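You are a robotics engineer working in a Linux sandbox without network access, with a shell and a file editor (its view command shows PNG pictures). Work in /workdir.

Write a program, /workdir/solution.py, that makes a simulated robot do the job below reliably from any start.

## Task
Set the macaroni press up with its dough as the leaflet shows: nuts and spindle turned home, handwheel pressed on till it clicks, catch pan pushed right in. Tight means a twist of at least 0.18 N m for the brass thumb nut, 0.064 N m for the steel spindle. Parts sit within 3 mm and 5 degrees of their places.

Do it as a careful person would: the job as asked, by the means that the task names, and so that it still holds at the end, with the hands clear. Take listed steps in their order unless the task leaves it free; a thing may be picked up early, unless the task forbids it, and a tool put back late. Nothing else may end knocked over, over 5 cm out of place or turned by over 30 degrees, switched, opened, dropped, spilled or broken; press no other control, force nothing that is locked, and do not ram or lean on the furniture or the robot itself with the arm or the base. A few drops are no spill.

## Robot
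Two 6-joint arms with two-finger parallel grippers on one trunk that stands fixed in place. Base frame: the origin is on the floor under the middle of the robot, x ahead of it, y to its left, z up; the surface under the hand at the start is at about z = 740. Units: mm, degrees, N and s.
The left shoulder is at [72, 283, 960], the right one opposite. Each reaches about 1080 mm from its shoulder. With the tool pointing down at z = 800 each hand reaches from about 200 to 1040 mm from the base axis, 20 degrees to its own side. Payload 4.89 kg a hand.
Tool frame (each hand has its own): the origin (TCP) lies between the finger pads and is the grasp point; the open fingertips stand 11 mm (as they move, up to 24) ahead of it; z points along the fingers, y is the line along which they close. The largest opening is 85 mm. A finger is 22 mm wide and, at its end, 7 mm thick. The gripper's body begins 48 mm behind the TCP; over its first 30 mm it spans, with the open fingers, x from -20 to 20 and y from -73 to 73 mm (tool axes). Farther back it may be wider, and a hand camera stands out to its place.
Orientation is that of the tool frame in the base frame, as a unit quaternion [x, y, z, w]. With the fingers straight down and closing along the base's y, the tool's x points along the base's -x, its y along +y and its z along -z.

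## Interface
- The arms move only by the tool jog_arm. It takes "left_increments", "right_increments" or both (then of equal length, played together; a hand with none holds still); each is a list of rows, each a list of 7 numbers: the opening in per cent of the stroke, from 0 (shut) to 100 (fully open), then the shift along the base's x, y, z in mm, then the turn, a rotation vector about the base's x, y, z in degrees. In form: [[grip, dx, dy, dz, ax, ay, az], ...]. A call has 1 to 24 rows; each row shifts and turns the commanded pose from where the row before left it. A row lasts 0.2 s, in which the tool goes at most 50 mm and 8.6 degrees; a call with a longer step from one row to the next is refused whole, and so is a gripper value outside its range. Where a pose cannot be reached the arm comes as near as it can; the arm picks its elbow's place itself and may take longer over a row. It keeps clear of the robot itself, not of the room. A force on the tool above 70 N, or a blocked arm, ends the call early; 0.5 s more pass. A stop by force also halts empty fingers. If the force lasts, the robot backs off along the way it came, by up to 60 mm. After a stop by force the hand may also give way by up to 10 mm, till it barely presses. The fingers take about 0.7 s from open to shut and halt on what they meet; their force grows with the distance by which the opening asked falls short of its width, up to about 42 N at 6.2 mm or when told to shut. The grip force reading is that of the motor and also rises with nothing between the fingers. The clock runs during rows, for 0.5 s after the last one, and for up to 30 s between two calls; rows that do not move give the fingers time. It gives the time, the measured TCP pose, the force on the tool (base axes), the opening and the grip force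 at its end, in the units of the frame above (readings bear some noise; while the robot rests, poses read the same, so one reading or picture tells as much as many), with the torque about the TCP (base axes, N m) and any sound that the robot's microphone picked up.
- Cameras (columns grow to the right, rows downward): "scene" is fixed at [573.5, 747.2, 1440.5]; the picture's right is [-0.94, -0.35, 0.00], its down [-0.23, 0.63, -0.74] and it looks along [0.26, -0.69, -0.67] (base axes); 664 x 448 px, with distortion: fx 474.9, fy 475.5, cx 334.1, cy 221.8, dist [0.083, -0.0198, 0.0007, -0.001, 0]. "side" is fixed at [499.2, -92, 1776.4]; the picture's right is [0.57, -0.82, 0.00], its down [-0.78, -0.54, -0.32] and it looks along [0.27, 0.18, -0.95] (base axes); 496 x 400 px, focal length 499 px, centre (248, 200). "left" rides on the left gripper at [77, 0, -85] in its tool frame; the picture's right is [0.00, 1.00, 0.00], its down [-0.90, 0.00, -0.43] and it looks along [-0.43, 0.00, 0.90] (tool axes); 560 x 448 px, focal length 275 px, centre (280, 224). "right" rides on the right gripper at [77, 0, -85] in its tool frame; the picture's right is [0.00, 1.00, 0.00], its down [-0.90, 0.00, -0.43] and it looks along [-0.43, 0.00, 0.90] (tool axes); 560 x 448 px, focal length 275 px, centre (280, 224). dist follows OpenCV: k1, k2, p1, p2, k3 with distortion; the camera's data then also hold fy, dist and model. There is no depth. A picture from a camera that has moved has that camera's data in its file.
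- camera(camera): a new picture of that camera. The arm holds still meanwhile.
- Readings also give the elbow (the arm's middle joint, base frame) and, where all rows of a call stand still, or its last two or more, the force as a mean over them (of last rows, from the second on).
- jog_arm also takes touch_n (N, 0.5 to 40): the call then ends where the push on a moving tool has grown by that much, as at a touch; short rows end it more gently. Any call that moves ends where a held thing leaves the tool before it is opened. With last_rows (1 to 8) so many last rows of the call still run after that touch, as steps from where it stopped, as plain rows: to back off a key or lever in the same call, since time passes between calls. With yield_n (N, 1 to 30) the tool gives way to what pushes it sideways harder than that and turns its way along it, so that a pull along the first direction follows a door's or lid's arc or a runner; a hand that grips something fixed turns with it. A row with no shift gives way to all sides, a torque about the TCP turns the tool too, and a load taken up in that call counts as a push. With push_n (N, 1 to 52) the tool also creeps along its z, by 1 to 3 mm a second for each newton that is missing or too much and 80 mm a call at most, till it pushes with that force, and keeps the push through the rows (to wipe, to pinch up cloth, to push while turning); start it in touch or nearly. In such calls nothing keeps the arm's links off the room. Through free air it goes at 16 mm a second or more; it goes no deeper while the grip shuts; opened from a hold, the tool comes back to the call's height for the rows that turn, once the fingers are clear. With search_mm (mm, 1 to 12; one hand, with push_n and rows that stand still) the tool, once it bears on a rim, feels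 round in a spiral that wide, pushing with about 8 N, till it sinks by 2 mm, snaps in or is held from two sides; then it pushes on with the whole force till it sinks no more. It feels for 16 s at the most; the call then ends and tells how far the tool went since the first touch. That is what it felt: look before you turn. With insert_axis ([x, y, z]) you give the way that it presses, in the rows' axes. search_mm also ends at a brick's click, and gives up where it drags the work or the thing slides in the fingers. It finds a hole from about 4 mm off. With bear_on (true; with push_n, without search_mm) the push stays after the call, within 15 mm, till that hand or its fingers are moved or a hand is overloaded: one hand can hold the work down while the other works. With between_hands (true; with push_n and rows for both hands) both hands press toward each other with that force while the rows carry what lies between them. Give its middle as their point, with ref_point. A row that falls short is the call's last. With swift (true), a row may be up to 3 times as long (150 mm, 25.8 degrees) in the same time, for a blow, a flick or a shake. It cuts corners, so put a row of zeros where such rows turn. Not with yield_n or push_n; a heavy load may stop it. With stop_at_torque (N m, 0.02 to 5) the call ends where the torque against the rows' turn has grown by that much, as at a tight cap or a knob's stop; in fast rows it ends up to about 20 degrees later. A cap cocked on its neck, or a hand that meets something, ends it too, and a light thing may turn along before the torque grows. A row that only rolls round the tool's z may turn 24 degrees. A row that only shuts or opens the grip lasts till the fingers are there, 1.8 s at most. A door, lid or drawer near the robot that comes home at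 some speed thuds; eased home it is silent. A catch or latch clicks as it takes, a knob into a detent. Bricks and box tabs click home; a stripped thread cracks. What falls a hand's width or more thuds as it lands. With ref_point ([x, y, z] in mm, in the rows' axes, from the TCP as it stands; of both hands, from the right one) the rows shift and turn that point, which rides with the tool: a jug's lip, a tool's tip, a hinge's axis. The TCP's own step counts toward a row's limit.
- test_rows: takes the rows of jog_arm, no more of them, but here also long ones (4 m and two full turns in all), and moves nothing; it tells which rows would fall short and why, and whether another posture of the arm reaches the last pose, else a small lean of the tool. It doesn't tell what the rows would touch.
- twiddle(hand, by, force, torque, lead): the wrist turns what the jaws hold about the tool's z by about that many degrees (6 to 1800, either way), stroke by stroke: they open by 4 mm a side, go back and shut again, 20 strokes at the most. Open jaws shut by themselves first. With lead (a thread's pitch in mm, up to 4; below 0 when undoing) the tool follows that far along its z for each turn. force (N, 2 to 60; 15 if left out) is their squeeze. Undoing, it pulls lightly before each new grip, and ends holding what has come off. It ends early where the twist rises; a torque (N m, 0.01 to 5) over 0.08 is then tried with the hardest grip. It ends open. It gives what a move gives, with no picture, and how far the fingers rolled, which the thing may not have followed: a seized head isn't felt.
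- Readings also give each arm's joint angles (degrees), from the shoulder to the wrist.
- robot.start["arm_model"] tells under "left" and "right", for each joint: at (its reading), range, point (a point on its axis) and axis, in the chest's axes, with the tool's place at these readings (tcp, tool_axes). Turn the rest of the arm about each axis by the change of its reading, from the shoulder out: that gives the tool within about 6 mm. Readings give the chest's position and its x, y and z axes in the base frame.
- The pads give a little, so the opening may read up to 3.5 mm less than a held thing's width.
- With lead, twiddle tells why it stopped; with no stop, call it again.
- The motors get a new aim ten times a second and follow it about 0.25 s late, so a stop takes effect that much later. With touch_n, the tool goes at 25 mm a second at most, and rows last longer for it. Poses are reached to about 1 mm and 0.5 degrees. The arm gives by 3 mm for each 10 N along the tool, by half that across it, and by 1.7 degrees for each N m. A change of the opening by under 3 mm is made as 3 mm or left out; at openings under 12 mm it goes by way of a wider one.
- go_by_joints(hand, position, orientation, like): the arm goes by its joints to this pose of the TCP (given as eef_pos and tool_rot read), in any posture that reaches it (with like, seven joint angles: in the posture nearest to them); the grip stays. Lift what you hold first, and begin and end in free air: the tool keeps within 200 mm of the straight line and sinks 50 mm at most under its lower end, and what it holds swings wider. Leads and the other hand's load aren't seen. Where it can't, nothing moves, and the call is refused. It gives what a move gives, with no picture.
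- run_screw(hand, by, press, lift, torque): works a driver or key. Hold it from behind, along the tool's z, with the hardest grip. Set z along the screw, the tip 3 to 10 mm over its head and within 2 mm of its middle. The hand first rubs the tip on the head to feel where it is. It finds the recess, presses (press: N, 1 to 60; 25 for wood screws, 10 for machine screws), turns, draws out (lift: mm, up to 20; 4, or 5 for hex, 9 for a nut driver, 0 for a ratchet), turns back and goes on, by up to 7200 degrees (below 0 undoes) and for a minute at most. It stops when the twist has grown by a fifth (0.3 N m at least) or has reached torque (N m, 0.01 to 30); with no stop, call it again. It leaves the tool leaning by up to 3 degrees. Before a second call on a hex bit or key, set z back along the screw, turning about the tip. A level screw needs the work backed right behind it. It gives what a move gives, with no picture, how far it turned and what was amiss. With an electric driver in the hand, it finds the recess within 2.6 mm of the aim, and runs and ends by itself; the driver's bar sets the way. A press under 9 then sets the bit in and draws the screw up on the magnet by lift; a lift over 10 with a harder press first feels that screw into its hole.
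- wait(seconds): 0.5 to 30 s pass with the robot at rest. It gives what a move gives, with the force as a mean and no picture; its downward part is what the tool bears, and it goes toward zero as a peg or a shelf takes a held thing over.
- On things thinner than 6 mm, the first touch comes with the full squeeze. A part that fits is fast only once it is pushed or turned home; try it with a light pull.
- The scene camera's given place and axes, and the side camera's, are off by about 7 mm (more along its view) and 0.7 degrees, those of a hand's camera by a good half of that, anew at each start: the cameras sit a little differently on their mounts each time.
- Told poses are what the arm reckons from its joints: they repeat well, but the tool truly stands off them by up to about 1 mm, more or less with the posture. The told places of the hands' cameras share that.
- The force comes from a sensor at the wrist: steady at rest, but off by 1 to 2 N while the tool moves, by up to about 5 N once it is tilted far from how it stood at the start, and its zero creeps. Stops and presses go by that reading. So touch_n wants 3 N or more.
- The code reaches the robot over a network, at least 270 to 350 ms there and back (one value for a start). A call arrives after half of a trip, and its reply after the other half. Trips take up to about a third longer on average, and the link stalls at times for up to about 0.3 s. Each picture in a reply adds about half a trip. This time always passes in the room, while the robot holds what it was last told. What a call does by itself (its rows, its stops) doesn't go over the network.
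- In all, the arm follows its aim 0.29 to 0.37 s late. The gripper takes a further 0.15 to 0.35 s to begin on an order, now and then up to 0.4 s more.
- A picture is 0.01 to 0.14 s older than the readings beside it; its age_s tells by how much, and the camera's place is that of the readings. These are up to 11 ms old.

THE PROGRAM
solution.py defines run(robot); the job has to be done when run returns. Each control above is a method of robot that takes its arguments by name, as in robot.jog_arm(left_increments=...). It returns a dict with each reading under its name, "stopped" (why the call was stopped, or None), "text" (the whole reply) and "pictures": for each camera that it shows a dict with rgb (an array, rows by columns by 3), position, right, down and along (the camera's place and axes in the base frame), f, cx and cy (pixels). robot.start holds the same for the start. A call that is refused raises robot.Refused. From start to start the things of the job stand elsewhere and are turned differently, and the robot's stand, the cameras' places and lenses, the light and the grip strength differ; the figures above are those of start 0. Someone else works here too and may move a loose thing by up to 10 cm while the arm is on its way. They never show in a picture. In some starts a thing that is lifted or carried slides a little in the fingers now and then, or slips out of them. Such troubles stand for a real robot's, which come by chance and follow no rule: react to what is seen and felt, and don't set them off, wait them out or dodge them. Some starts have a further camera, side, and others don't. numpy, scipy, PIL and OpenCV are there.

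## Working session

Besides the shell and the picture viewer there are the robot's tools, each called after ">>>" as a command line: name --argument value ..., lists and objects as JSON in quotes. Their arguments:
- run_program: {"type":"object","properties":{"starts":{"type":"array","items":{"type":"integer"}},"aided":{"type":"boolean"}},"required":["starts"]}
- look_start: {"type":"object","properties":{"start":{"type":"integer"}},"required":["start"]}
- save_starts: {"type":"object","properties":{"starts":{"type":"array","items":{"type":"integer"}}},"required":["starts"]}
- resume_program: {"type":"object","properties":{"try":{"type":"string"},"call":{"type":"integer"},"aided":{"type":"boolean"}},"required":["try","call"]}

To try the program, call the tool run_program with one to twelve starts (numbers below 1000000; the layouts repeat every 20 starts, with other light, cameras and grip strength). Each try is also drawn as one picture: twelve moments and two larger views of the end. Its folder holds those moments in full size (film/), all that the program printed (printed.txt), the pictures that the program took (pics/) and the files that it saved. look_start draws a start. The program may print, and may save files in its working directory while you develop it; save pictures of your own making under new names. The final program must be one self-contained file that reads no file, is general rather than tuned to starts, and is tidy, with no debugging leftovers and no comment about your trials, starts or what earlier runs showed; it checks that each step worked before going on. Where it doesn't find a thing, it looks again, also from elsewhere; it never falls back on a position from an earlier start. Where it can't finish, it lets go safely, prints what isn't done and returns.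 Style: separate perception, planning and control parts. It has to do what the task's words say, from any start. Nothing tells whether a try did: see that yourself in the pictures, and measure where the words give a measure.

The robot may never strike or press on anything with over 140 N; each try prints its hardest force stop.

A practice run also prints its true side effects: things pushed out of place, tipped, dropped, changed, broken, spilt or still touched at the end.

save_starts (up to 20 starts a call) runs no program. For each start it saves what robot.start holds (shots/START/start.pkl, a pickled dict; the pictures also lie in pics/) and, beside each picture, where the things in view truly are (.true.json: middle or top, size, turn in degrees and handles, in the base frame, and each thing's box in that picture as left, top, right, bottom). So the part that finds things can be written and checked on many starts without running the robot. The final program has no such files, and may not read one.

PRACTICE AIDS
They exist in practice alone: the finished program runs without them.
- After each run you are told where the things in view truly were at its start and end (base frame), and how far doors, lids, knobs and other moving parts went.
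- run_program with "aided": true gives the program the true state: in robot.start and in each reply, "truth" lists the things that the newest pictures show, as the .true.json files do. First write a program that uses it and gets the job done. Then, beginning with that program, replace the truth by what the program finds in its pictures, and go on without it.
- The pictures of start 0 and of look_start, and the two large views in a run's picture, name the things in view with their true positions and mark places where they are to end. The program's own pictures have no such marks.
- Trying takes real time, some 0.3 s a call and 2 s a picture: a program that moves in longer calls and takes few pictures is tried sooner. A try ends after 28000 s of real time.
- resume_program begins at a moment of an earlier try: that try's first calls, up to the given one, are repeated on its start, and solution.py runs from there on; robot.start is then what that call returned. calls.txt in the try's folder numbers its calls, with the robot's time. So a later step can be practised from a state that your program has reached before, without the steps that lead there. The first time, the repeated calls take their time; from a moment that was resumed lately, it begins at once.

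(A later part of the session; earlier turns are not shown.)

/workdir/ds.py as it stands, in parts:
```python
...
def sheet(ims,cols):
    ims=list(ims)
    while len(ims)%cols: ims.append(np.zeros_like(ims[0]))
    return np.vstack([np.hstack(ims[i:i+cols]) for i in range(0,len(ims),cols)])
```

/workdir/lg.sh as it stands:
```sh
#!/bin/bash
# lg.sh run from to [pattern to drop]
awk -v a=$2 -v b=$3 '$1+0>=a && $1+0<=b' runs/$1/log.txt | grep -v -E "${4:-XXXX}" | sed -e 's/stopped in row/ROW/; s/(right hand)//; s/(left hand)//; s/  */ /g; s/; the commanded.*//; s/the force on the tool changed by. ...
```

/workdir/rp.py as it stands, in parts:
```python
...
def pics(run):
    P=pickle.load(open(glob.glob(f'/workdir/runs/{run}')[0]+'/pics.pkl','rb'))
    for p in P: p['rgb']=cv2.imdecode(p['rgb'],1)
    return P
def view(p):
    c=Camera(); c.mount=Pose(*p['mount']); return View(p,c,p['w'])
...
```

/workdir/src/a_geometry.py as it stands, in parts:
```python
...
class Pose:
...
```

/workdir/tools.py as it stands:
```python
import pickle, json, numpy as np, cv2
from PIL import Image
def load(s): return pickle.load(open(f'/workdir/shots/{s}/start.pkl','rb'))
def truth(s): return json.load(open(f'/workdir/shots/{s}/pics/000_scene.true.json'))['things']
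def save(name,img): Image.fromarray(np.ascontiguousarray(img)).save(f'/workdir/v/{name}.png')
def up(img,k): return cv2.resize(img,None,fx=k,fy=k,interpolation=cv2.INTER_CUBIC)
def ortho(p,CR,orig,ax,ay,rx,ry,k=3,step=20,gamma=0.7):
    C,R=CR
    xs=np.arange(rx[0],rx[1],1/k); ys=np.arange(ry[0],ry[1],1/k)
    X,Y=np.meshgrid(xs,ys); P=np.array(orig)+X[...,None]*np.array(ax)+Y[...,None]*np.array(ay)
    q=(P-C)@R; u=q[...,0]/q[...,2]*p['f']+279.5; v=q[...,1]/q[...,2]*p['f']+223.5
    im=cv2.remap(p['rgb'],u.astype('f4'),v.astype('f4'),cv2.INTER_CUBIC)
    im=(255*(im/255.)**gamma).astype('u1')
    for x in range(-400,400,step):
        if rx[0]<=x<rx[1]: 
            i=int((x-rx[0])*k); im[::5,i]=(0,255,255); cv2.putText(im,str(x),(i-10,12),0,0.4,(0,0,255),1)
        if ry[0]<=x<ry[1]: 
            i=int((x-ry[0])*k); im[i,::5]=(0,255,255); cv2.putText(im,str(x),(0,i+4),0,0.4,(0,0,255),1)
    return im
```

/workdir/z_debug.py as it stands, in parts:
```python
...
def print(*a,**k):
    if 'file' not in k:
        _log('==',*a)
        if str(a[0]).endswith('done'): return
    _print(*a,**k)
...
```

```bash
cd /workdir && cat src/c_planning.py
```

```text
# ======================================================================================
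# Planning
# ======================================================================================

HIGHEST = 1055.0  # of the TCP, so that the wrist stays under the shelf
OVER_POSTS = 207.0  # in the stand's frame: at this height a part clears the studs
STANDOFF = 50.0  # from here a hand has its last look at a part
CLEAR = 0.03  # the risk of a pose that is well away from everything
STILL = np.zeros((1, 3))
WAY_UP = UP * np.array([[0], [15], [35], [70], [120]])
PAN_LAID = Pose([0, -52, 14])  # in the stand's frame: the pan's nose is between the rails
PAN_LIFT = 11.0  # it is carried there over the rails and under the deck
PAN_HOVER = 60.0  # and comes straight down before the deck from this much higher


class Chain:
    """An arm's joints, as the robot describes them."""

    def __init__(self, start, side):
        model = start["arm_model"][side]
        chest = Pose(start["chest position"], np.transpose(start["chest axes"]))
        self.home, self.limits, points, axes = (np.delete(model[key], 2, 0) for key in ("at", "range", "point", "axis"))
        self.points, self.axes = chest(points), unit(axes @ chest.R.T)
        self.tool = chest @ Pose(model["tcp"], np.transpose(model["tool_axes"]))
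        self.sense = np.sign(self.axes[5] @ self.tool.axis)

    def _forward(self, angles):
        moved, points, axes = Pose(np.zeros(3)), [], []
        for angle, point, axis in zip(angles - self.home[:5], self.points, self.axes):
            points.append(moved(point))
            axes.append(moved.R @ axis)
            R = turn(axis * angle)
            moved = moved @ Pose(point - R @ point, R)
        return moved @ self.tool, np.array(points), np.array(axes)

    def posture(self, pose):
        """The wrist's roll about the tool's z and balls that cover the forearm; None if out of reach."""
        angles = self.home[:5]
        for _ in range(15):
            tool, points, axes = self._forward(angles)
            error = np.r_[pose.p - tool.p, 300 * (pose.axis - tool.axis)]
            if np.abs(error).max() < 1:
                break
            step = np.linalg.lstsq(np.c_[np.cross(axes, tool.p - points), 300 * np.cross(axes, tool.axis)].T, error)[0]
            angles = angles + np.degrees(step) / max(1, np.abs(step).max() / 0.5)
        else:
            return None
        roll = wrap(self.sense * self.home[5] + turn_between(tool.R, pose.R) @ tool.axis)
        if abs(roll) > 168 or np.any(angles < self.limits[:5, 0] + 12) or np.any(angles > self.limits[:5, 1] - 12):
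            return None
        joints = [points[2], points[3], points[4], tool([0, 0, -242]), tool([0, 0, -190])]
        centres = np.vstack([np.linspace(a, b, 1 + int(np.linalg.norm(b - a) / 40)) for a, b in zip(joints, joints[1:])])
        return roll, np.c_[centres, np.full(len(centres), 52)]

    def reaches(self, position):
        return self.posture(Pose(position, pointing_down())) is not None

    def within_reach(self, pose):
        """A pose, drawn toward the shoulder as far as the arm needs."""
        inward = unit((self.points[0] - pose.p) * [1, 1, 0])
        return next(filter(self.posture, (pose.shifted(inward * by) for by in range(0, 400, 8))), pose)


class Scene:
    """What is known of the things on the table."""

    def __init__(self):
        self.stand = self.leaflet = self.holder = None
        self.loose = []  # sightings
        self.seated = []
        self.views = []  # from high up, for what the models leave out
        self.dents = []  # the directions in which the dough has given way

    def press(self):
        pieces = [(seat.part.shape, self.stand @ seat.pose) for seat in self.seated]
        return [(STAND.shape, self.stand)] + pieces if self.stand else []

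    def note(self, seen):
        """Enters a sighting in place of those that it contradicts."""
        self.loose = [other for other in self.loose if np.linalg.norm(other.middle - seen.middle) > 22] + [seen]

    def forget(self, seen):
        self.loose = [other for other in self.loose if other is not seen]

    def settle(self, seat):
        """Enters a part as seated, in place of the guesses at where it may lie."""
        self.loose = [seen for seen in self.loose if seen.part is not seat.part or seen.score < GUESSED]
        self.seated.append(seat)

    def dented(self, tool):
        """How often the dough has given way along the line on which a tool closes."""
        return sum((dent @ tool.R[:, 1]) ** 2 for dent in self.dents)

    def solids(self, but=None):
        others = [(LEAFLET.shape, self.leaflet), (HOLDER, self.holder)]
        others += [(seen.part.shape, seen.pose) for seen in self.loose if seen is not but]
        return self.press() + [(shape, pose) for shape, pose in others if pose]

    def room(self, points):
        """Distances of points from the press and the leaflet."""
        solids = self.press() + [(LEAFLET.shape, self.leaflet)] * bool(self.leaflet)
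        return np.min([shape.distances(at.inverse()(points)).min(0) for shape, at in solids], axis=0)

    def cells(self, xs, ys):
        """Places where a loose part may be: on the table, on the boards or on a flat top of the press."""
        cells = lattice(xs, ys, LEVELS)
        return cells[(self.room(cells + UP * 6) > 4) & ((cells[:, 2] <= BOARD) | (self.room(cells - UP * 2) < 0))]

    def admits(self, seen):
        """Whether a sighting can be that of a loose part."""
        return seen is not None and seen.score > SEEN and self.room(seen.middle[None])[0] > 0

    def ground(self, points):
        """Height of the table, or of a board if one is there or may be."""
        near, far = ((points * [1, 1, 0] + UP * BOARD)[:, None] + ring(radius, 0, 6) for radius in (5, 22))
        table, wood = ([has_colour(self.views, around, name) for around in (near, far)] for name in ("table", "wood"))
        return np.where(table[0] - 3 * wood[0] + (table[1] - wood[1]) / 2 > 0.15, TABLE, BOARD)

    def doubt(self, points):
        """Share of the points that pictures show, but never against bare table or board."""
        shown = free = np.zeros(len(points), bool)
        for view in self.views:
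            pixels = view.project(points[:, None])
            bare = view.sample(pixels, view.colour("table")) + view.sample(pixels, view.colour("wood")) > 0.4
            shown, free = shown | view.shows(pixels)[:, 0], free | (view.shows(pixels) & bare)[:, 0]
        return np.mean(shown & ~free)

    def risk(self, chain, pose, hand, shifts=STILL, but=None):
        """How near an arm comes to things as its tool is shifted from a pose: 0 far off, 1 or more touching."""
        posture = chain.posture(pose)
        if posture is None:
            return np.inf
        balls = np.vstack([np.c_[pose(hand[:, :3]), hand[:, 3]], posture[1]])
        centres, radii = (balls[:, :3] + shifts[:, None]).reshape(-1, 3), np.tile(balls[:, 3], len(shifts))
        risk = sum(np.exp(-((shape.distances(at.inverse()(centres)) - radii) / (2 + radii / 5)).min(1)).sum()
                   for shape, at in self.solids(but))
        bottoms = centres[:, 2] - radii
        low, bulky = bottoms < BOARD + 20, (bottoms < TABLE + 130) & (radii > 15)
        if low.any():
            risk += np.exp(-((bottoms[low] - self.ground(centres[low])) / (1 + radii[low] / 8)).min())
        if bulky.any():
            risk += 0.2 * self.doubt(centres[bulky] - UP * radii[bulky, None])
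        return risk

    def cost(self, chain, pose, *sweep, roll=0):
        """The risk, and a little more for a wrist that is far from a roll."""
        risk = self.risk(chain, pose, *sweep)
        return risk + 0.05 * ((chain.posture(pose)[0] - roll) / 120) ** 2 if risk < np.inf else risk


@dataclass
class Grasp:
    part: Part
    grip: Grip
    hold: Pose  # the tool in the part's frame
    lean: float  # of the tool from the part's axis
    spare: float  # by how much the fingers are opened beyond the part's width
    tool: Pose  # where the part is taken

    @property
    def opening(self):
        return self.grip.width + self.spare

    @property
    def hand(self):
        return np.vstack([hand_spheres(self.grip.width), hand_spheres(self.opening)])

    @property
    def fits(self):
        """Whether the pads bear on the part and nothing else of the hand meets it."""
        hand = hand_spheres(self.grip.width + 5)
        pads = self.hold(lattice([-6, 0, 6], [self.grip.width / 2 - 1.5], finger_reach(self.grip.width) - np.r_[3, 8, 15]))
        return (self.part.shape.distances(self.hold(hand[:, :3])) - hand[:, 3]).min() > 0 \
            and self.part.shape.distances(pads).min() < 0.5

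    @property
    def load(self):
        """The hand with the part in it."""
        points = self.hold.inverse()(self.part.shape.edges(np.array([1e4, 0, 0]))[0][::4])
        return np.vstack([hand_spheres(self.grip.width), np.c_[points, np.full(len(points), 12)]])


def way_out(pose):
    """Shifts of a hand that rises, or backs off along its fingers and rises from there."""
    back = -pose.axis * np.array([[12], [28], [STANDOFF]])
    return np.vstack([WAY_UP, back, back[-1] + WAY_UP[2:]])


def lean_cost(pose):
    return 0.25 * ((180 - pose.tilt) / 45) ** 3


def cheapest(options, dear):
    """The least cost and its thing among (cost, thing) pairs, where dear(thing) adds to the cost."""
    least, best = np.inf, None
    for cost, thing in sorted(options, key=lambda option: option[0]):
        if cost >= least:
            break
        cost += dear(thing)
        if cost < least:
            least, best = cost, thing
    return least, best


def grasps(seen, grip, leans):
    """The grasps of a sighted part, each with its cost for a leaning tool, a shallow grip and tight fingers."""
    part = seen.part
    for at in [seen.pose] + [seen.pose @ Pose(UP * part.height, UPSIDE_DOWN)] * part.reversible:
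        for spin, lean, short in product(grip.spins, leans, (0, 3, 6)):
            R = pointing_down(spin, lean)
            hold = Pose(grip.middle + R[:, 2] * (grip.depth - short - finger_reach(grip.width)), R)
            cost = lean_cost(at @ hold) + 0.025 * short ** 2
            if cost < 1.5:
                yield cost, Grasp(part, grip, hold, lean, 20, at @ hold)
                yield cost + 0.15, Grasp(part, grip, hold, lean, 10, at @ hold)


def settings(grasp):
    """Ways to set a held part down, with their costs: upright, or leaning so that it tips the right way."""
    hand, part = grasp.hand, grasp.part
    for tip in (0, 30, 50, 65, 75, 85) if abs(grasp.lean) > 60 and part is not SPINDLE else (0,):
        R = turn(grasp.hold.R[:, 1] * np.sign(grasp.lean) * tip)
        tool = Pose(-UP * part.shape.lowest(R), R) @ grasp.hold
        drop = max(0, 2 + (hand[:, 3] - tool(hand[:, :3])[:, 2]).max())
        yield lean_cost(tool) + tip / 80 + 0.5 * (tip > 70) + drop / 6, Pose(UP * (drop - part.shape.lowest(R)), R)


def plan_grasp(scene, chain, seen):
    """A straight grasp or, where that is hard to make, a leaning one to stand the part upright with."""
    part = seen.part
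    options = list(grasps(seen, part.grip, [0]))
    if seen.pose.tilt > 12:
        leans = [lean * side for lean in (15, 30, 45, 60, 75, 90, 105, 120, 128, 135) for side in (-1, 1)]
        grips = [*part.other_grips] + [part.grip] * (part is not DOUGH)
        options += [(cost + 0.3 + min(cost for cost, _ in settings(grasp)), grasp)
                    for grip in grips for cost, grasp in grasps(seen, grip, leans) if grasp.fits]
    return cheapest(options, lambda grasp: scene.cost(chain, grasp.tool, grasp.hand, way_out(grasp.tool), seen)
                    + 0.8 * (part is DOUGH) * scene.dented(grasp.tool))


def plan_pan_entry(scene, chain, grasp, but=None):
    """Where the held pan comes down before the deck: straight, or with its handle swung aside."""
    handle = np.vstack([grasp.hand, [*grasp.hold.inverse()([0, -64, 13]), 9]])
    options = []
    for yaw in (0, -12, 12, -24, 24):
        R = turn(UP * yaw)
        options.append((abs(yaw) / 200, Pose([0, -47 - 35 * abs(R[1, 0]), PAN_LAID.p[2] + PAN_LIFT] - R[:, 1] * 35, R)))

    def dear(entry):
        tool = scene.stand @ entry @ grasp.hold
        return scene.cost(chain, tool, handle, WAY_UP, but) if chain.posture(tool.shifted(UP * PAN_HOVER)) else np.inf

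    return cheapest(options, dear)


def plan_pan_grasp(scene, chain, seen):
    """A grasp of the pan's handle with which it can also be laid between the rails."""
    def dear(grasp):
        cost = scene.cost(chain, grasp.tool, grasp.hand, way_out(grasp.tool), seen)
        cost += scene.cost(chain, scene.stand @ PAN_LAID @ grasp.hold, grasp.hand, WAY_UP, seen)
        return cost + plan_pan_entry(scene, chain, grasp, seen)[0] if cost < 5 else cost + 5

    return cheapest(grasps(seen, PAN.grip, range(-40, 41, 5)), dear)


def plan_pan_turn(scene, chain, seen):
    """After how many parts the pan is laid ready: after all, unless the press would then bar the arm's way."""
    costs = {}
    for count in (len(SEATS), 7, 1):
        later = copy(scene)
        later.seated = SEATS[:count]
        later.loose = [other for other in scene.loose if other.part not in [seat.part for seat in later.seated]]
        costs[count] = plan_pan_grasp(later, chain, seen)[0]
        if costs[count] < 0.6:
            break
    return min(costs, key=costs.get)


def plan_pan_push(scene, chain, way):
    """The pose in which shut fingers end when they have pushed the pan's handle in by a given way."""
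    options, out = [], -scene.stand.R[:, 1]
    for spin, sideways, outward, aside in product(range(0, 360, 90), range(-40, 41, 10), range(0, 41, 10), (0, -9, 9)):
        R = turn([outward, 0, 0]) @ turn([0, sideways, 0]) @ pointing_down(spin)
        x, y, z = (lattice([-11, 11], [-8, 8], [finger_reach(0)]) @ R.T).T
        tool = scene.stand @ Pose([aside - x.mean(), -70 - y.max(), 19 - z.min()], R)
        options.append((lean_cost(tool) + abs(aside) / 40, tool))
    sweep = np.vstack([out * np.arange(0, way, 20)[:, None], out * way + WAY_UP, out * 15 + WAY_UP])
    return cheapest(options, lambda tool: scene.cost(chain, tool, hand_spheres(0), sweep))


def plan_seating(scene, chain, grasp, seat):
    """Where a held part is lowered to, turned so that the hand keeps clearest; a screw's has room to turn."""
    hand = np.vstack([hand_spheres(grasp.grip.width + spare) for spare in (0, 14)])

    def dear(place):
        tool = scene.stand @ place @ grasp.hold
        near, high = tool.shifted(UP * seat.hover), tool.shifted(UP * max(seat.hover, OVER_POSTS - place.p[2]))
        if not chain.posture(near):
            return np.inf
        way = np.vstack([np.linspace(tool.p, near.p, 3), np.linspace(near.p, chain.within_reach(high).p, 4)])
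        return scene.cost(chain, tool, hand, way - tool.p, roll=-110 if seat.thread else 0)

    return cheapest([(0, seat.pose @ Pose(UP * seat.rest, turn(UP * spin))) for spin in grasp.grip.spins], dear)


def free_spots(scene, chains, near):
    """Bare, flat places to stand a part on that the arms reach, the best first."""
    spots = lattice(np.arange(450, 800, 15), near[1] + np.arange(-450, 451, 15), [TABLE, BOARD])
    around = spots[:, None] + np.r_[ring(42, 0, 12), ring(20, 0, 6)]
    bare = np.where(spots[:, 2] == TABLE, *(has_colour(scene.views, around, name) for name in ("table", "wood")))
    room = np.min([shape.distances(at.inverse()(spots + UP * 8)).min(0) for shape, at in scene.solids()], axis=0)
    cost = 4 * (1 - bare) + np.exp((50 - room) / 20) + np.linalg.norm(spots - near, axis=1) / 500
    kept = []
    for index in np.argsort(cost):
        if all(np.linalg.norm(spots[index] - spot) > 35 for _, spot in kept) \
                and all(chain.reaches(spots[index] + UP * 200) for chain in chains):
            kept.append((cost[index], spots[index]))
            if len(kept) == 6:
                break
    return kept


def plan_put_down(scene, chain, grasp, next_chain):
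    """Where, and how turned, a held part is set down so that it can be taken anew."""
    spots = [(0, scene.holder.p)] if grasp.part is SPINDLE else free_spots(scene, [next_chain], grasp.tool.p)
    options = [(spot_cost + cost, Pose(spot, R) @ setting)
               for spot_cost, spot in spots for cost, setting in settings(grasp) for R in turned(360, 30)]
    return cheapest(options, lambda pose: scene.cost(chain, pose @ grasp.hold, grasp.hand, way_out(pose @ grasp.hold)))


def plan_look(scene, chain, position, R):
    """The lowest clear pose at or over a position."""
    for z in np.r_[np.arange(position[2], HIGHEST, 15), HIGHEST]:
        pose = chain.within_reach(Pose([*position[:2], z], R))
        if scene.risk(chain, pose, hand_spheres(95)) < CLEAR:
            break
    return pose


def between(start, end, roll, share):
    """A pose on the way from one to another along which the tool rolls by the given angle."""
    swing = turn_between(start.R, end.R @ turn(-UP * roll))
    return Pose(start.p + share * (end.p - start.p), turn(share * swing) @ start.R @ turn(UP * share * roll))


def plan_route(scene, chain, start, end, roll, hand):
    """The two corners of a way that rises no higher than it needs to, crosses over and comes down."""
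    for z in np.r_[np.arange(max(start.p[2], end.p[2]), HIGHEST, 20), max(HIGHEST, end.p[2])]:
        corners = [chain.within_reach(pose.shifted(UP * (z - pose.p[2]))) for pose in (start, end)]
        count = 2 + int(max(np.linalg.norm(corners[1].p - corners[0].p) / 25, abs(roll) / 15))
        if all(scene.risk(chain, between(*corners, roll, share), hand) < 3 * CLEAR for share in np.linspace(0, 1, count)):
            break
    return corners
```

```bash
cd /workdir && cat runs/026_start110/printed.txt | head -30; W=200 ./lg.sh 026_start110 0 2000 | grep -n -E "==|grasp|examine dough" | head -40
```

```text
barrel: stopped in row 6 (left hand): the held thing left the tool; the commanded pose is now the measured one
barrel: stopped in row 6 (left hand): the held thing left the tool; the commanded pose is now the measured one
dough: a pose is out of reach
dough: a pose is out of reach
dough: a pose is out of reach
dough: a pose is out of reach
dough: a pose is out of reach
dough: a pose is out of reach
dough: a pose is out of reach
dough: a pose is out of reach
press: dough: given up
Not in place: dough, plunger, bridge, nut, nut, spindle, handwheel, pan
24: 35.0 == right side: done
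45: 68.9 == left side: done
46: 68.9 == pan found: done
47: 68.9 grasp 0.23 grip (0, -55, 13) lean -25 spare 20 [771.3 222.6 778.7] y158 t153.9
57: 84.3 grasp 0.02 grip (0, 0, 8) lean 0 spare 20 [604.4 198.5 775.3] y165 t180.0
83: 119.9 == die: done
91: 128.2 grasp 0.00 grip (0, 0, 60) lean 0 spare 20 [729.7 84. 817. ] y165 t180.0
98: 143.0 == barrel: ROW 6 : the held thing left the tool
110: 157.6 grasp 0.00 grip (0, 0, 60) lean 0 spare 20 [731.5 83.5 817.2] y165 t180.0
117: 172.7 == barrel: ROW 6 : the held thing left the tool
143: 206.6 grasp 0.00 grip (0, 0, 60) lean 0 spare 20 [732.2 84.9 817.2] y165 t180.0
170: 242.5 == barrel: done
176: 251.5 examine dough 0.49 ev38 [439.9 223. 765.8] y94 t93.4 [467.3 224.7 764.2] [(468, 225, 764, 93, 87)]
178: 251.5 grasp 0.75 grip (0, 0, 27.5) lean -45 spare 20 [458.5 224.1 774.1] y-176 t138.4
179: 251.5 == dough: a pose is out of reach
189: 267.8 examine dough 0.48 ev38 [439.9 222.9 766.1] y94 t93.5 [467.2 224.6 764.4] [(468, 225, 764, 93, 87)]
191: 267.8 grasp 0.75 grip (0, 0, 27.5) lean -45 spare 20 [458.5 224.1 774.4] y-176 t138.5
192: 267.8 == dough: a pose is out of reach
215: 302.9 examine dough 0.48 ev37 [439.5 223. 766.2] y94 t93.2 [466.9 224.8 764.6] [(468, 225, 764, 93, 87)]
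217: 302.9 grasp 0.84 grip (0, 0, 27.5) lean -45 spare 20 [458.1 224.2 774.6] y-176 t138.2
218: 302.9 == dough: a pose is out of reach
228: 319.2 examine dough 0.48 ev38 [439.6 222.9 765.9] y93 t93.3 [467. 224.6 764.3] [(468, 225, 764, 93, 87)]
230: 319.2 grasp 0.85 grip (0, 0, 27.5) lean -45 spare 20 [458.2 224.1 774.3] y-177 t138.3
231: 319.2 == dough: a pose is out of reach
254: 354.6 examine dough 0.49 ev41 [439.8 222.8 766.1] y94 t93.4 [467.1 224.7 764.4] [(468, 225, 764, 93, 87)]
256: 354.6 grasp 0.84 grip (0, 0, 27.5) lean -45 spare 20 [458.3 224.1 774.4] y-176 t138.4
257: 354.6 == dough: a pose is out of reach
267: 371.1 examine dough 0.50 ev43 [440. 223. 766.] y94 t93.6 [467.4 224.8 764.2] [(468, 225, 764, 93, 87)]
269: 371.1 grasp 0.86 grip (0, 0, 27.5) lean -45 spare 20 [458.6 224.2 774.2] y-176 t138.6
270: 371.1 == dough: a pose is out of reach
293: 407.2 examine dough 0.48 ev38 [439.8 223. 766. ] y94 t93.1 [467.3 224.7 764.5] [(468, 225, 764, 93, 87)]
295: 407.2 grasp 0.75 grip (0, 0, 27.5) lean -45 spare 20 [458.4 224.2 774.4] y-177 t138.1
296: 407.2 == dough: a pose is out of reach
306: 423.5 examine dough 0.49 ev41 [439.9 223.2 766.2] y93 t93.7 [467.3 224.8 764.4] [(468, 225, 764, 93, 87)]
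308: 423.5 grasp 0.74 grip (0, 0, 27.5) lean -45 spare 20 [458.5 224.3 774.4] y-176 t138.7
309: 423.5 == dough: a pose is out of reach
327: 443.7 == press: dough: given up
328: 443.7 == Not in place: dough, plunger, bridge, nut, nut, spindle, handwheel, pan
```

```bash
cd /workdir && W=200 ./lg.sh 026_start104 0 2000 | grep -E "==|seat check" | head -60
```

```text
 32.4 == right side: done
 66.7 == left side: done
 66.7 == pan found: done
 98.9 == die: ROW 10 : the held thing left the tool
 109.7 seat check die None [(612, 216, 757, -93, 0)]
 154.4 seat check die 2.2523794721074637 [(673, 42, 814, -112, 0)]
 154.4 == die: done
 200.5 seat check barrel 0.358823306999966 [(672, 42, 847, 11, 0)]
 200.5 == barrel: done
 299.7 seat check dough 0 [(670, 40, 849, -134, 0)]
 299.7 == dough: done
 322.6 == plunger: ROW 6 : the held thing left the tool
 373.6 seat check plunger 0.6758549129525591 [(672, 42, 891, -113, 0)]
 373.6 == plunger: done
 424.2 seat check bridge 1.0504963162658214 [(672, 41, 915, -97, 0)]
 424.2 == bridge: done
 572.2 seat check nut 1.9514530398276975 [(665, -22, 930, 134, 0), (680, -280, 757, 21, 0)]
 572.2 == nut: done
 729.8 seat check nut 1.3609152340729906 [(665, -21, 930, 133, 0), (683, 106, 930, 151, 0)]
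 729.8 == nut: done
 838.2 seat check spindle 5.5575588553329 [(674, 42, 950, -116, 0)]
 838.2 == spindle: it does not sit in its place
 842.4 seat check spindle 4.448893241290534 [(674, 42, 950, -116, 0)]
 879.9 seat check spindle None [(674, 42, 950, -123, 0)]
 879.9 == spindle: it does not sit in its place
 899.4 seat check spindle 1.1857288637982037 [(674, 42, 950, -123, 0)]
 926.5 seat check spindle None [(674, 42, 950, -128, 0)]
 926.5 == spindle: it does not sit in its place
 930.5 seat check spindle None [(674, 42, 950, -128, 0)]
 940.8 == spindle: it is not where it was
 967.6 seat check spindle 0.5374137959768177 [(674, 42, 950, -128, 0)]
 994.5 seat check spindle None [(674, 42, 950, -128, 0)]
 994.5 == spindle: it does not sit in its place
 998.5 seat check spindle None [(674, 42, 950, -128, 0)]
1009.0 == spindle: it is not where it was
1036.0 seat check spindle 1.137331293114812 [(674, 42, 950, -128, 0)]
1064.5 seat check spindle None [(674, 42, 950, -128, 0)]
1064.5 == spindle: it does not sit in its place
1068.5 seat check spindle None [(674, 42, 950, -128, 0)]
1078.8 == spindle: it is not where it was
1099.3 == press: spindle: given up
1099.3 == Not in place: spindle, handwheel, pan
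```

```bash
cd /workdir && cat rp.py ds.py dev.py t44.py; W=220 ./lg.sh 026_start104 820 930 'screw|jog' | head -40
```

```text
from dev import *
def pics(run):
    P=pickle.load(open(glob.glob(f'/workdir/runs/{run}')[0]+'/pics.pkl','rb'))
    for p in P: p['rgb']=cv2.imdecode(p['rgb'],1)
    return P
def view(p):
    c=Camera(); c.mount=Pose(*p['mount']); return View(p,c,p['w'])
def crop(v,point,half,k):
    q=v.project(np.array(point,float)); return up(cv2.getRectSubPix(v.rgb,(2*half,2*half),tuple(map(float,q))),k)
def ptruth(p,n): return [t for t in p['truth'] or [] if t['name'].endswith(n)]
import pickle, glob, numpy as np, cv2
from tools import save, up
RUNS={int(p.split('start')[1]):p for p in sorted(glob.glob('/workdir/runs/01[01]_start*')) if glob.glob(p+'/ex.pkl')}
def ld(s): return pickle.load(open(RUNS[s]+'/ex.pkl','rb'))
def sheet(ims,cols):
    ims=list(ims)
    while len(ims)%cols: ims.append(np.zeros_like(ims[0]))
    return np.vstack([np.hstack(ims[i:i+cols]) for i in range(0,len(ims),cols)])
import glob
for f in sorted(glob.glob('/workdir/src/[a-z]_*.py')): exec(compile(open(f).read(),f,'exec'))
from ds import *
np.set_printoptions(precision=2,suppress=True,linewidth=170)
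def tru(d,n,key='start'):
    return [t for t in d[key]['truth'] if t['name'].endswith(n)]
def stand_true(d):
    t=tru(d,'stand')[0]; R=turn(UP*t['yaw']); return Pose(np.r_[t['centre'][:2],TABLE]+20*R[:,1],R)
def draw(view,items,k=3,crop=None,pad=15,size=None):
    im=up(view.rgb,k).copy(); allp=[]
    for shape,pose in items:
        P,px,n=expected_edges(view,shape,pose); allp.append(px)
        for q in px: cv2.circle(im,tuple(((q+0.5)*k*4-2).astype(int)),3,(0,255,255),-1,cv2.LINE_AA,2)
    if size:
        a=np.vstack(allp); c=(a.min(0)+a.max(0))/2*k if len(a) else np.array([280,224])*k
        return cv2.getRectSubPix(im,(size,size),tuple(map(float,c)))
    return im
CAL=pickle.load(open('/workdir/cal.pkl','rb'))
def camera_of(s,side):
    c=Camera(); c.mount=Pose(*CAL[s,side][:2]); return c
def stand_of(s,side): return Pose(*CAL[s,side][2:])
SIDE=dict(die='left',barrel='left',dough='left',plunger='left',pan='left',bridge='right',nut0='right',nut1='right',spindle='right',handwheel='right')
def true_of(d,n,key='start'):
    t=tru(d,n.rstrip('01'),key); return t[int(n[-1])] if n.startswith('nut') else t[0]
from rp import *
import re
PARTS={p.name:p for p in (DIE,BARREL,DOUGH,PLUNGER,BRIDGE,NUT,SPINDLE,HANDWHEEL,PAN)}
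n=0
for d in sorted(glob.glob('runs/014_*')):
    P=pics(d[5:]); L=open(d+'/log.txt').read().split('\n')
    for i,l in enumerate(L):
        m=re.search(r'look #(\d+)',l)
        if m: k=int(m[1])
        if re.match(r' *[\d.]+ +held ',l):
            p=P[k]; v=view(p); part=PARTS[p['held'][0]]; e=Pose(*p['held'][1:]).inverse()
            pose,s=held_pose(v,part,e,e(part.grip.middle),(p['w']+2.2)/48 if part is DOUGH else 1); n+=1
            if pose is not e or '[0. 0. 0. 0. 0. 0.]' not in l: print(d[-2:],part.name,f'{s:.2f}',(gap(e,pose)*[1,1,1,57,57,57]).round(1),(v.tool@pose)([0,0,part.height/2]).round(1),'|',re.sub(' +',' ',l.split(part.name)[1])[:5],l[l.rindex('[('):])
        if 'seat check' in l:
            p=P[k]; sc=Scene(); sc.stand=Pose(*p['stand']); m=p['seated']; r=[]
            for j in (m,m+1):
                if j<9: sc.seated=SEATS[:j]; h=height_over_seat(view(p),SEATS[j],sc.stand,sc.press()); r.append(None if h is None else round(float(h),1))
            if r[0] is None or r[0]>2 or r[1:] not in ([],[None]): print('   seat',d[-2:],SEATS[m].part.name,r)
print(n)
 838.2 look #71 r [-0.2 0.3 -0.4]
 838.2 stand [673.7 41.5 738.8] y-98 t0.1 0.67
 838.2 on press spindle 0.60 [674.5 41.5 910.8] y-59 t2.3
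 838.2 seat check spindle 5.5575588553329 [(674, 42, 950, -116, 0)]
 838.2 == spindle: it does not sit in its place
 842.4 look #72 r [-0. 0.3 -0. ]
 842.4 stand [673.8 41.4 738.5] y-98 t0.1 0.68
 842.4 on press spindle 0.64 [674. 41.6 909.5] y-58 t1.7
 842.4 seat check spindle 4.448893241290534 [(674, 42, 950, -116, 0)]
 842.4 plan_seating 0.00 [ 0. 0. 180.] y-150 t0.0
 879.9 look #73 r [ 0.1 0.4 -0.4]
 879.9 stand [674. 41.5 738.3] y-98 t0.1 0.66
 879.9 on press spindle None
 879.9 seat check spindle None [(674, 42, 950, -123, 0)]
 879.9 == spindle: it does not sit in its place
 886.9 look #74 r [ 0.2 0. -0.1]
 890.1 look #75 r [ 0.2 -0.1 -0.2]
 893.3 look #76 r [ 0.3 -0.2 -0.2]
 893.3 search spindle [74, 75, 76] ['0.36 [ 690.4 -481.5 746.6] y27 t2.5', '0.31 [ 638.8 -518.1 748.8] y18 t3.1', '0.29 [ 720.7 -480.2 751.9] y14 t1.6']
 893.3 search handwheel [74, 75, 76] ['0.82 [ 781.8 -117.3 747.4] y-0 t6.5']
 893.3 search pan [74, 75, 76] ['0.24 [1031.1 36.3 750.5] y-96 t4.4', '0.20 [922.6 38.3 737.6] y96 t3.4', '0.20 [1019.3 19.7 747.4] y-81 t7.1']
 899.4 look #77 r [ 0.2 0.1 -0.2]
 899.4 stand [674.8 40.6 738.4] y-99 t0.1 0.62
 899.4 on press spindle 0.58 [675. 40.7 906.1] y-63 t1.3
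 899.4 seat check spindle 1.1857288637982037 [(674, 42, 950, -123, 0)]
 899.4 plan_seating 0.00 [ 0. 0. 180.] y-150 t0.0
 926.5 look #78 r [-0.4 0.1 -0.4]
 926.5 stand [673.7 41.3 738.4] y-98 t0.1 0.61
 926.5 on press spindle None
 926.5 seat check spindle None [(674, 42, 950, -128, 0)]
 926.5 == spindle: it does not sit in its place
```

```bash
cd /workdir && cat > t50.py <<'E'
from rp import *
P=pics('026_start104')
ims=[]
for k in (71,72,73,77,78):
    p=P[k]; v=view(p); st=Pose(*p['stand'])
    ims.append(cv2.resize(v.rgb,None,fx=1.2,fy=1.2))
    print(k,v.tool.p,v.tool.yaw,st.p)
save('a',sheet(ims,3))
E
python t50.py
```

```text
71 [ 674.11   41.69 1037.35] -86.37601262931054 [673.88  41.35 739.06]
72 [ 673.42   40.91 1037.39] -86.369079761233 [673.71  41.47 738.76]
73 [ 673.64   41.78 1036.27] -61.61032160249601 [673.84  41.44 738.5 ]
77 [ 674.62   41.01 1036.5 ] 179.93388010155508 [674.03  41.49 738.29]
78 [ 674.27   40.45 1036.91] -41.4026898557243 [674.79  40.58 738.44]
```

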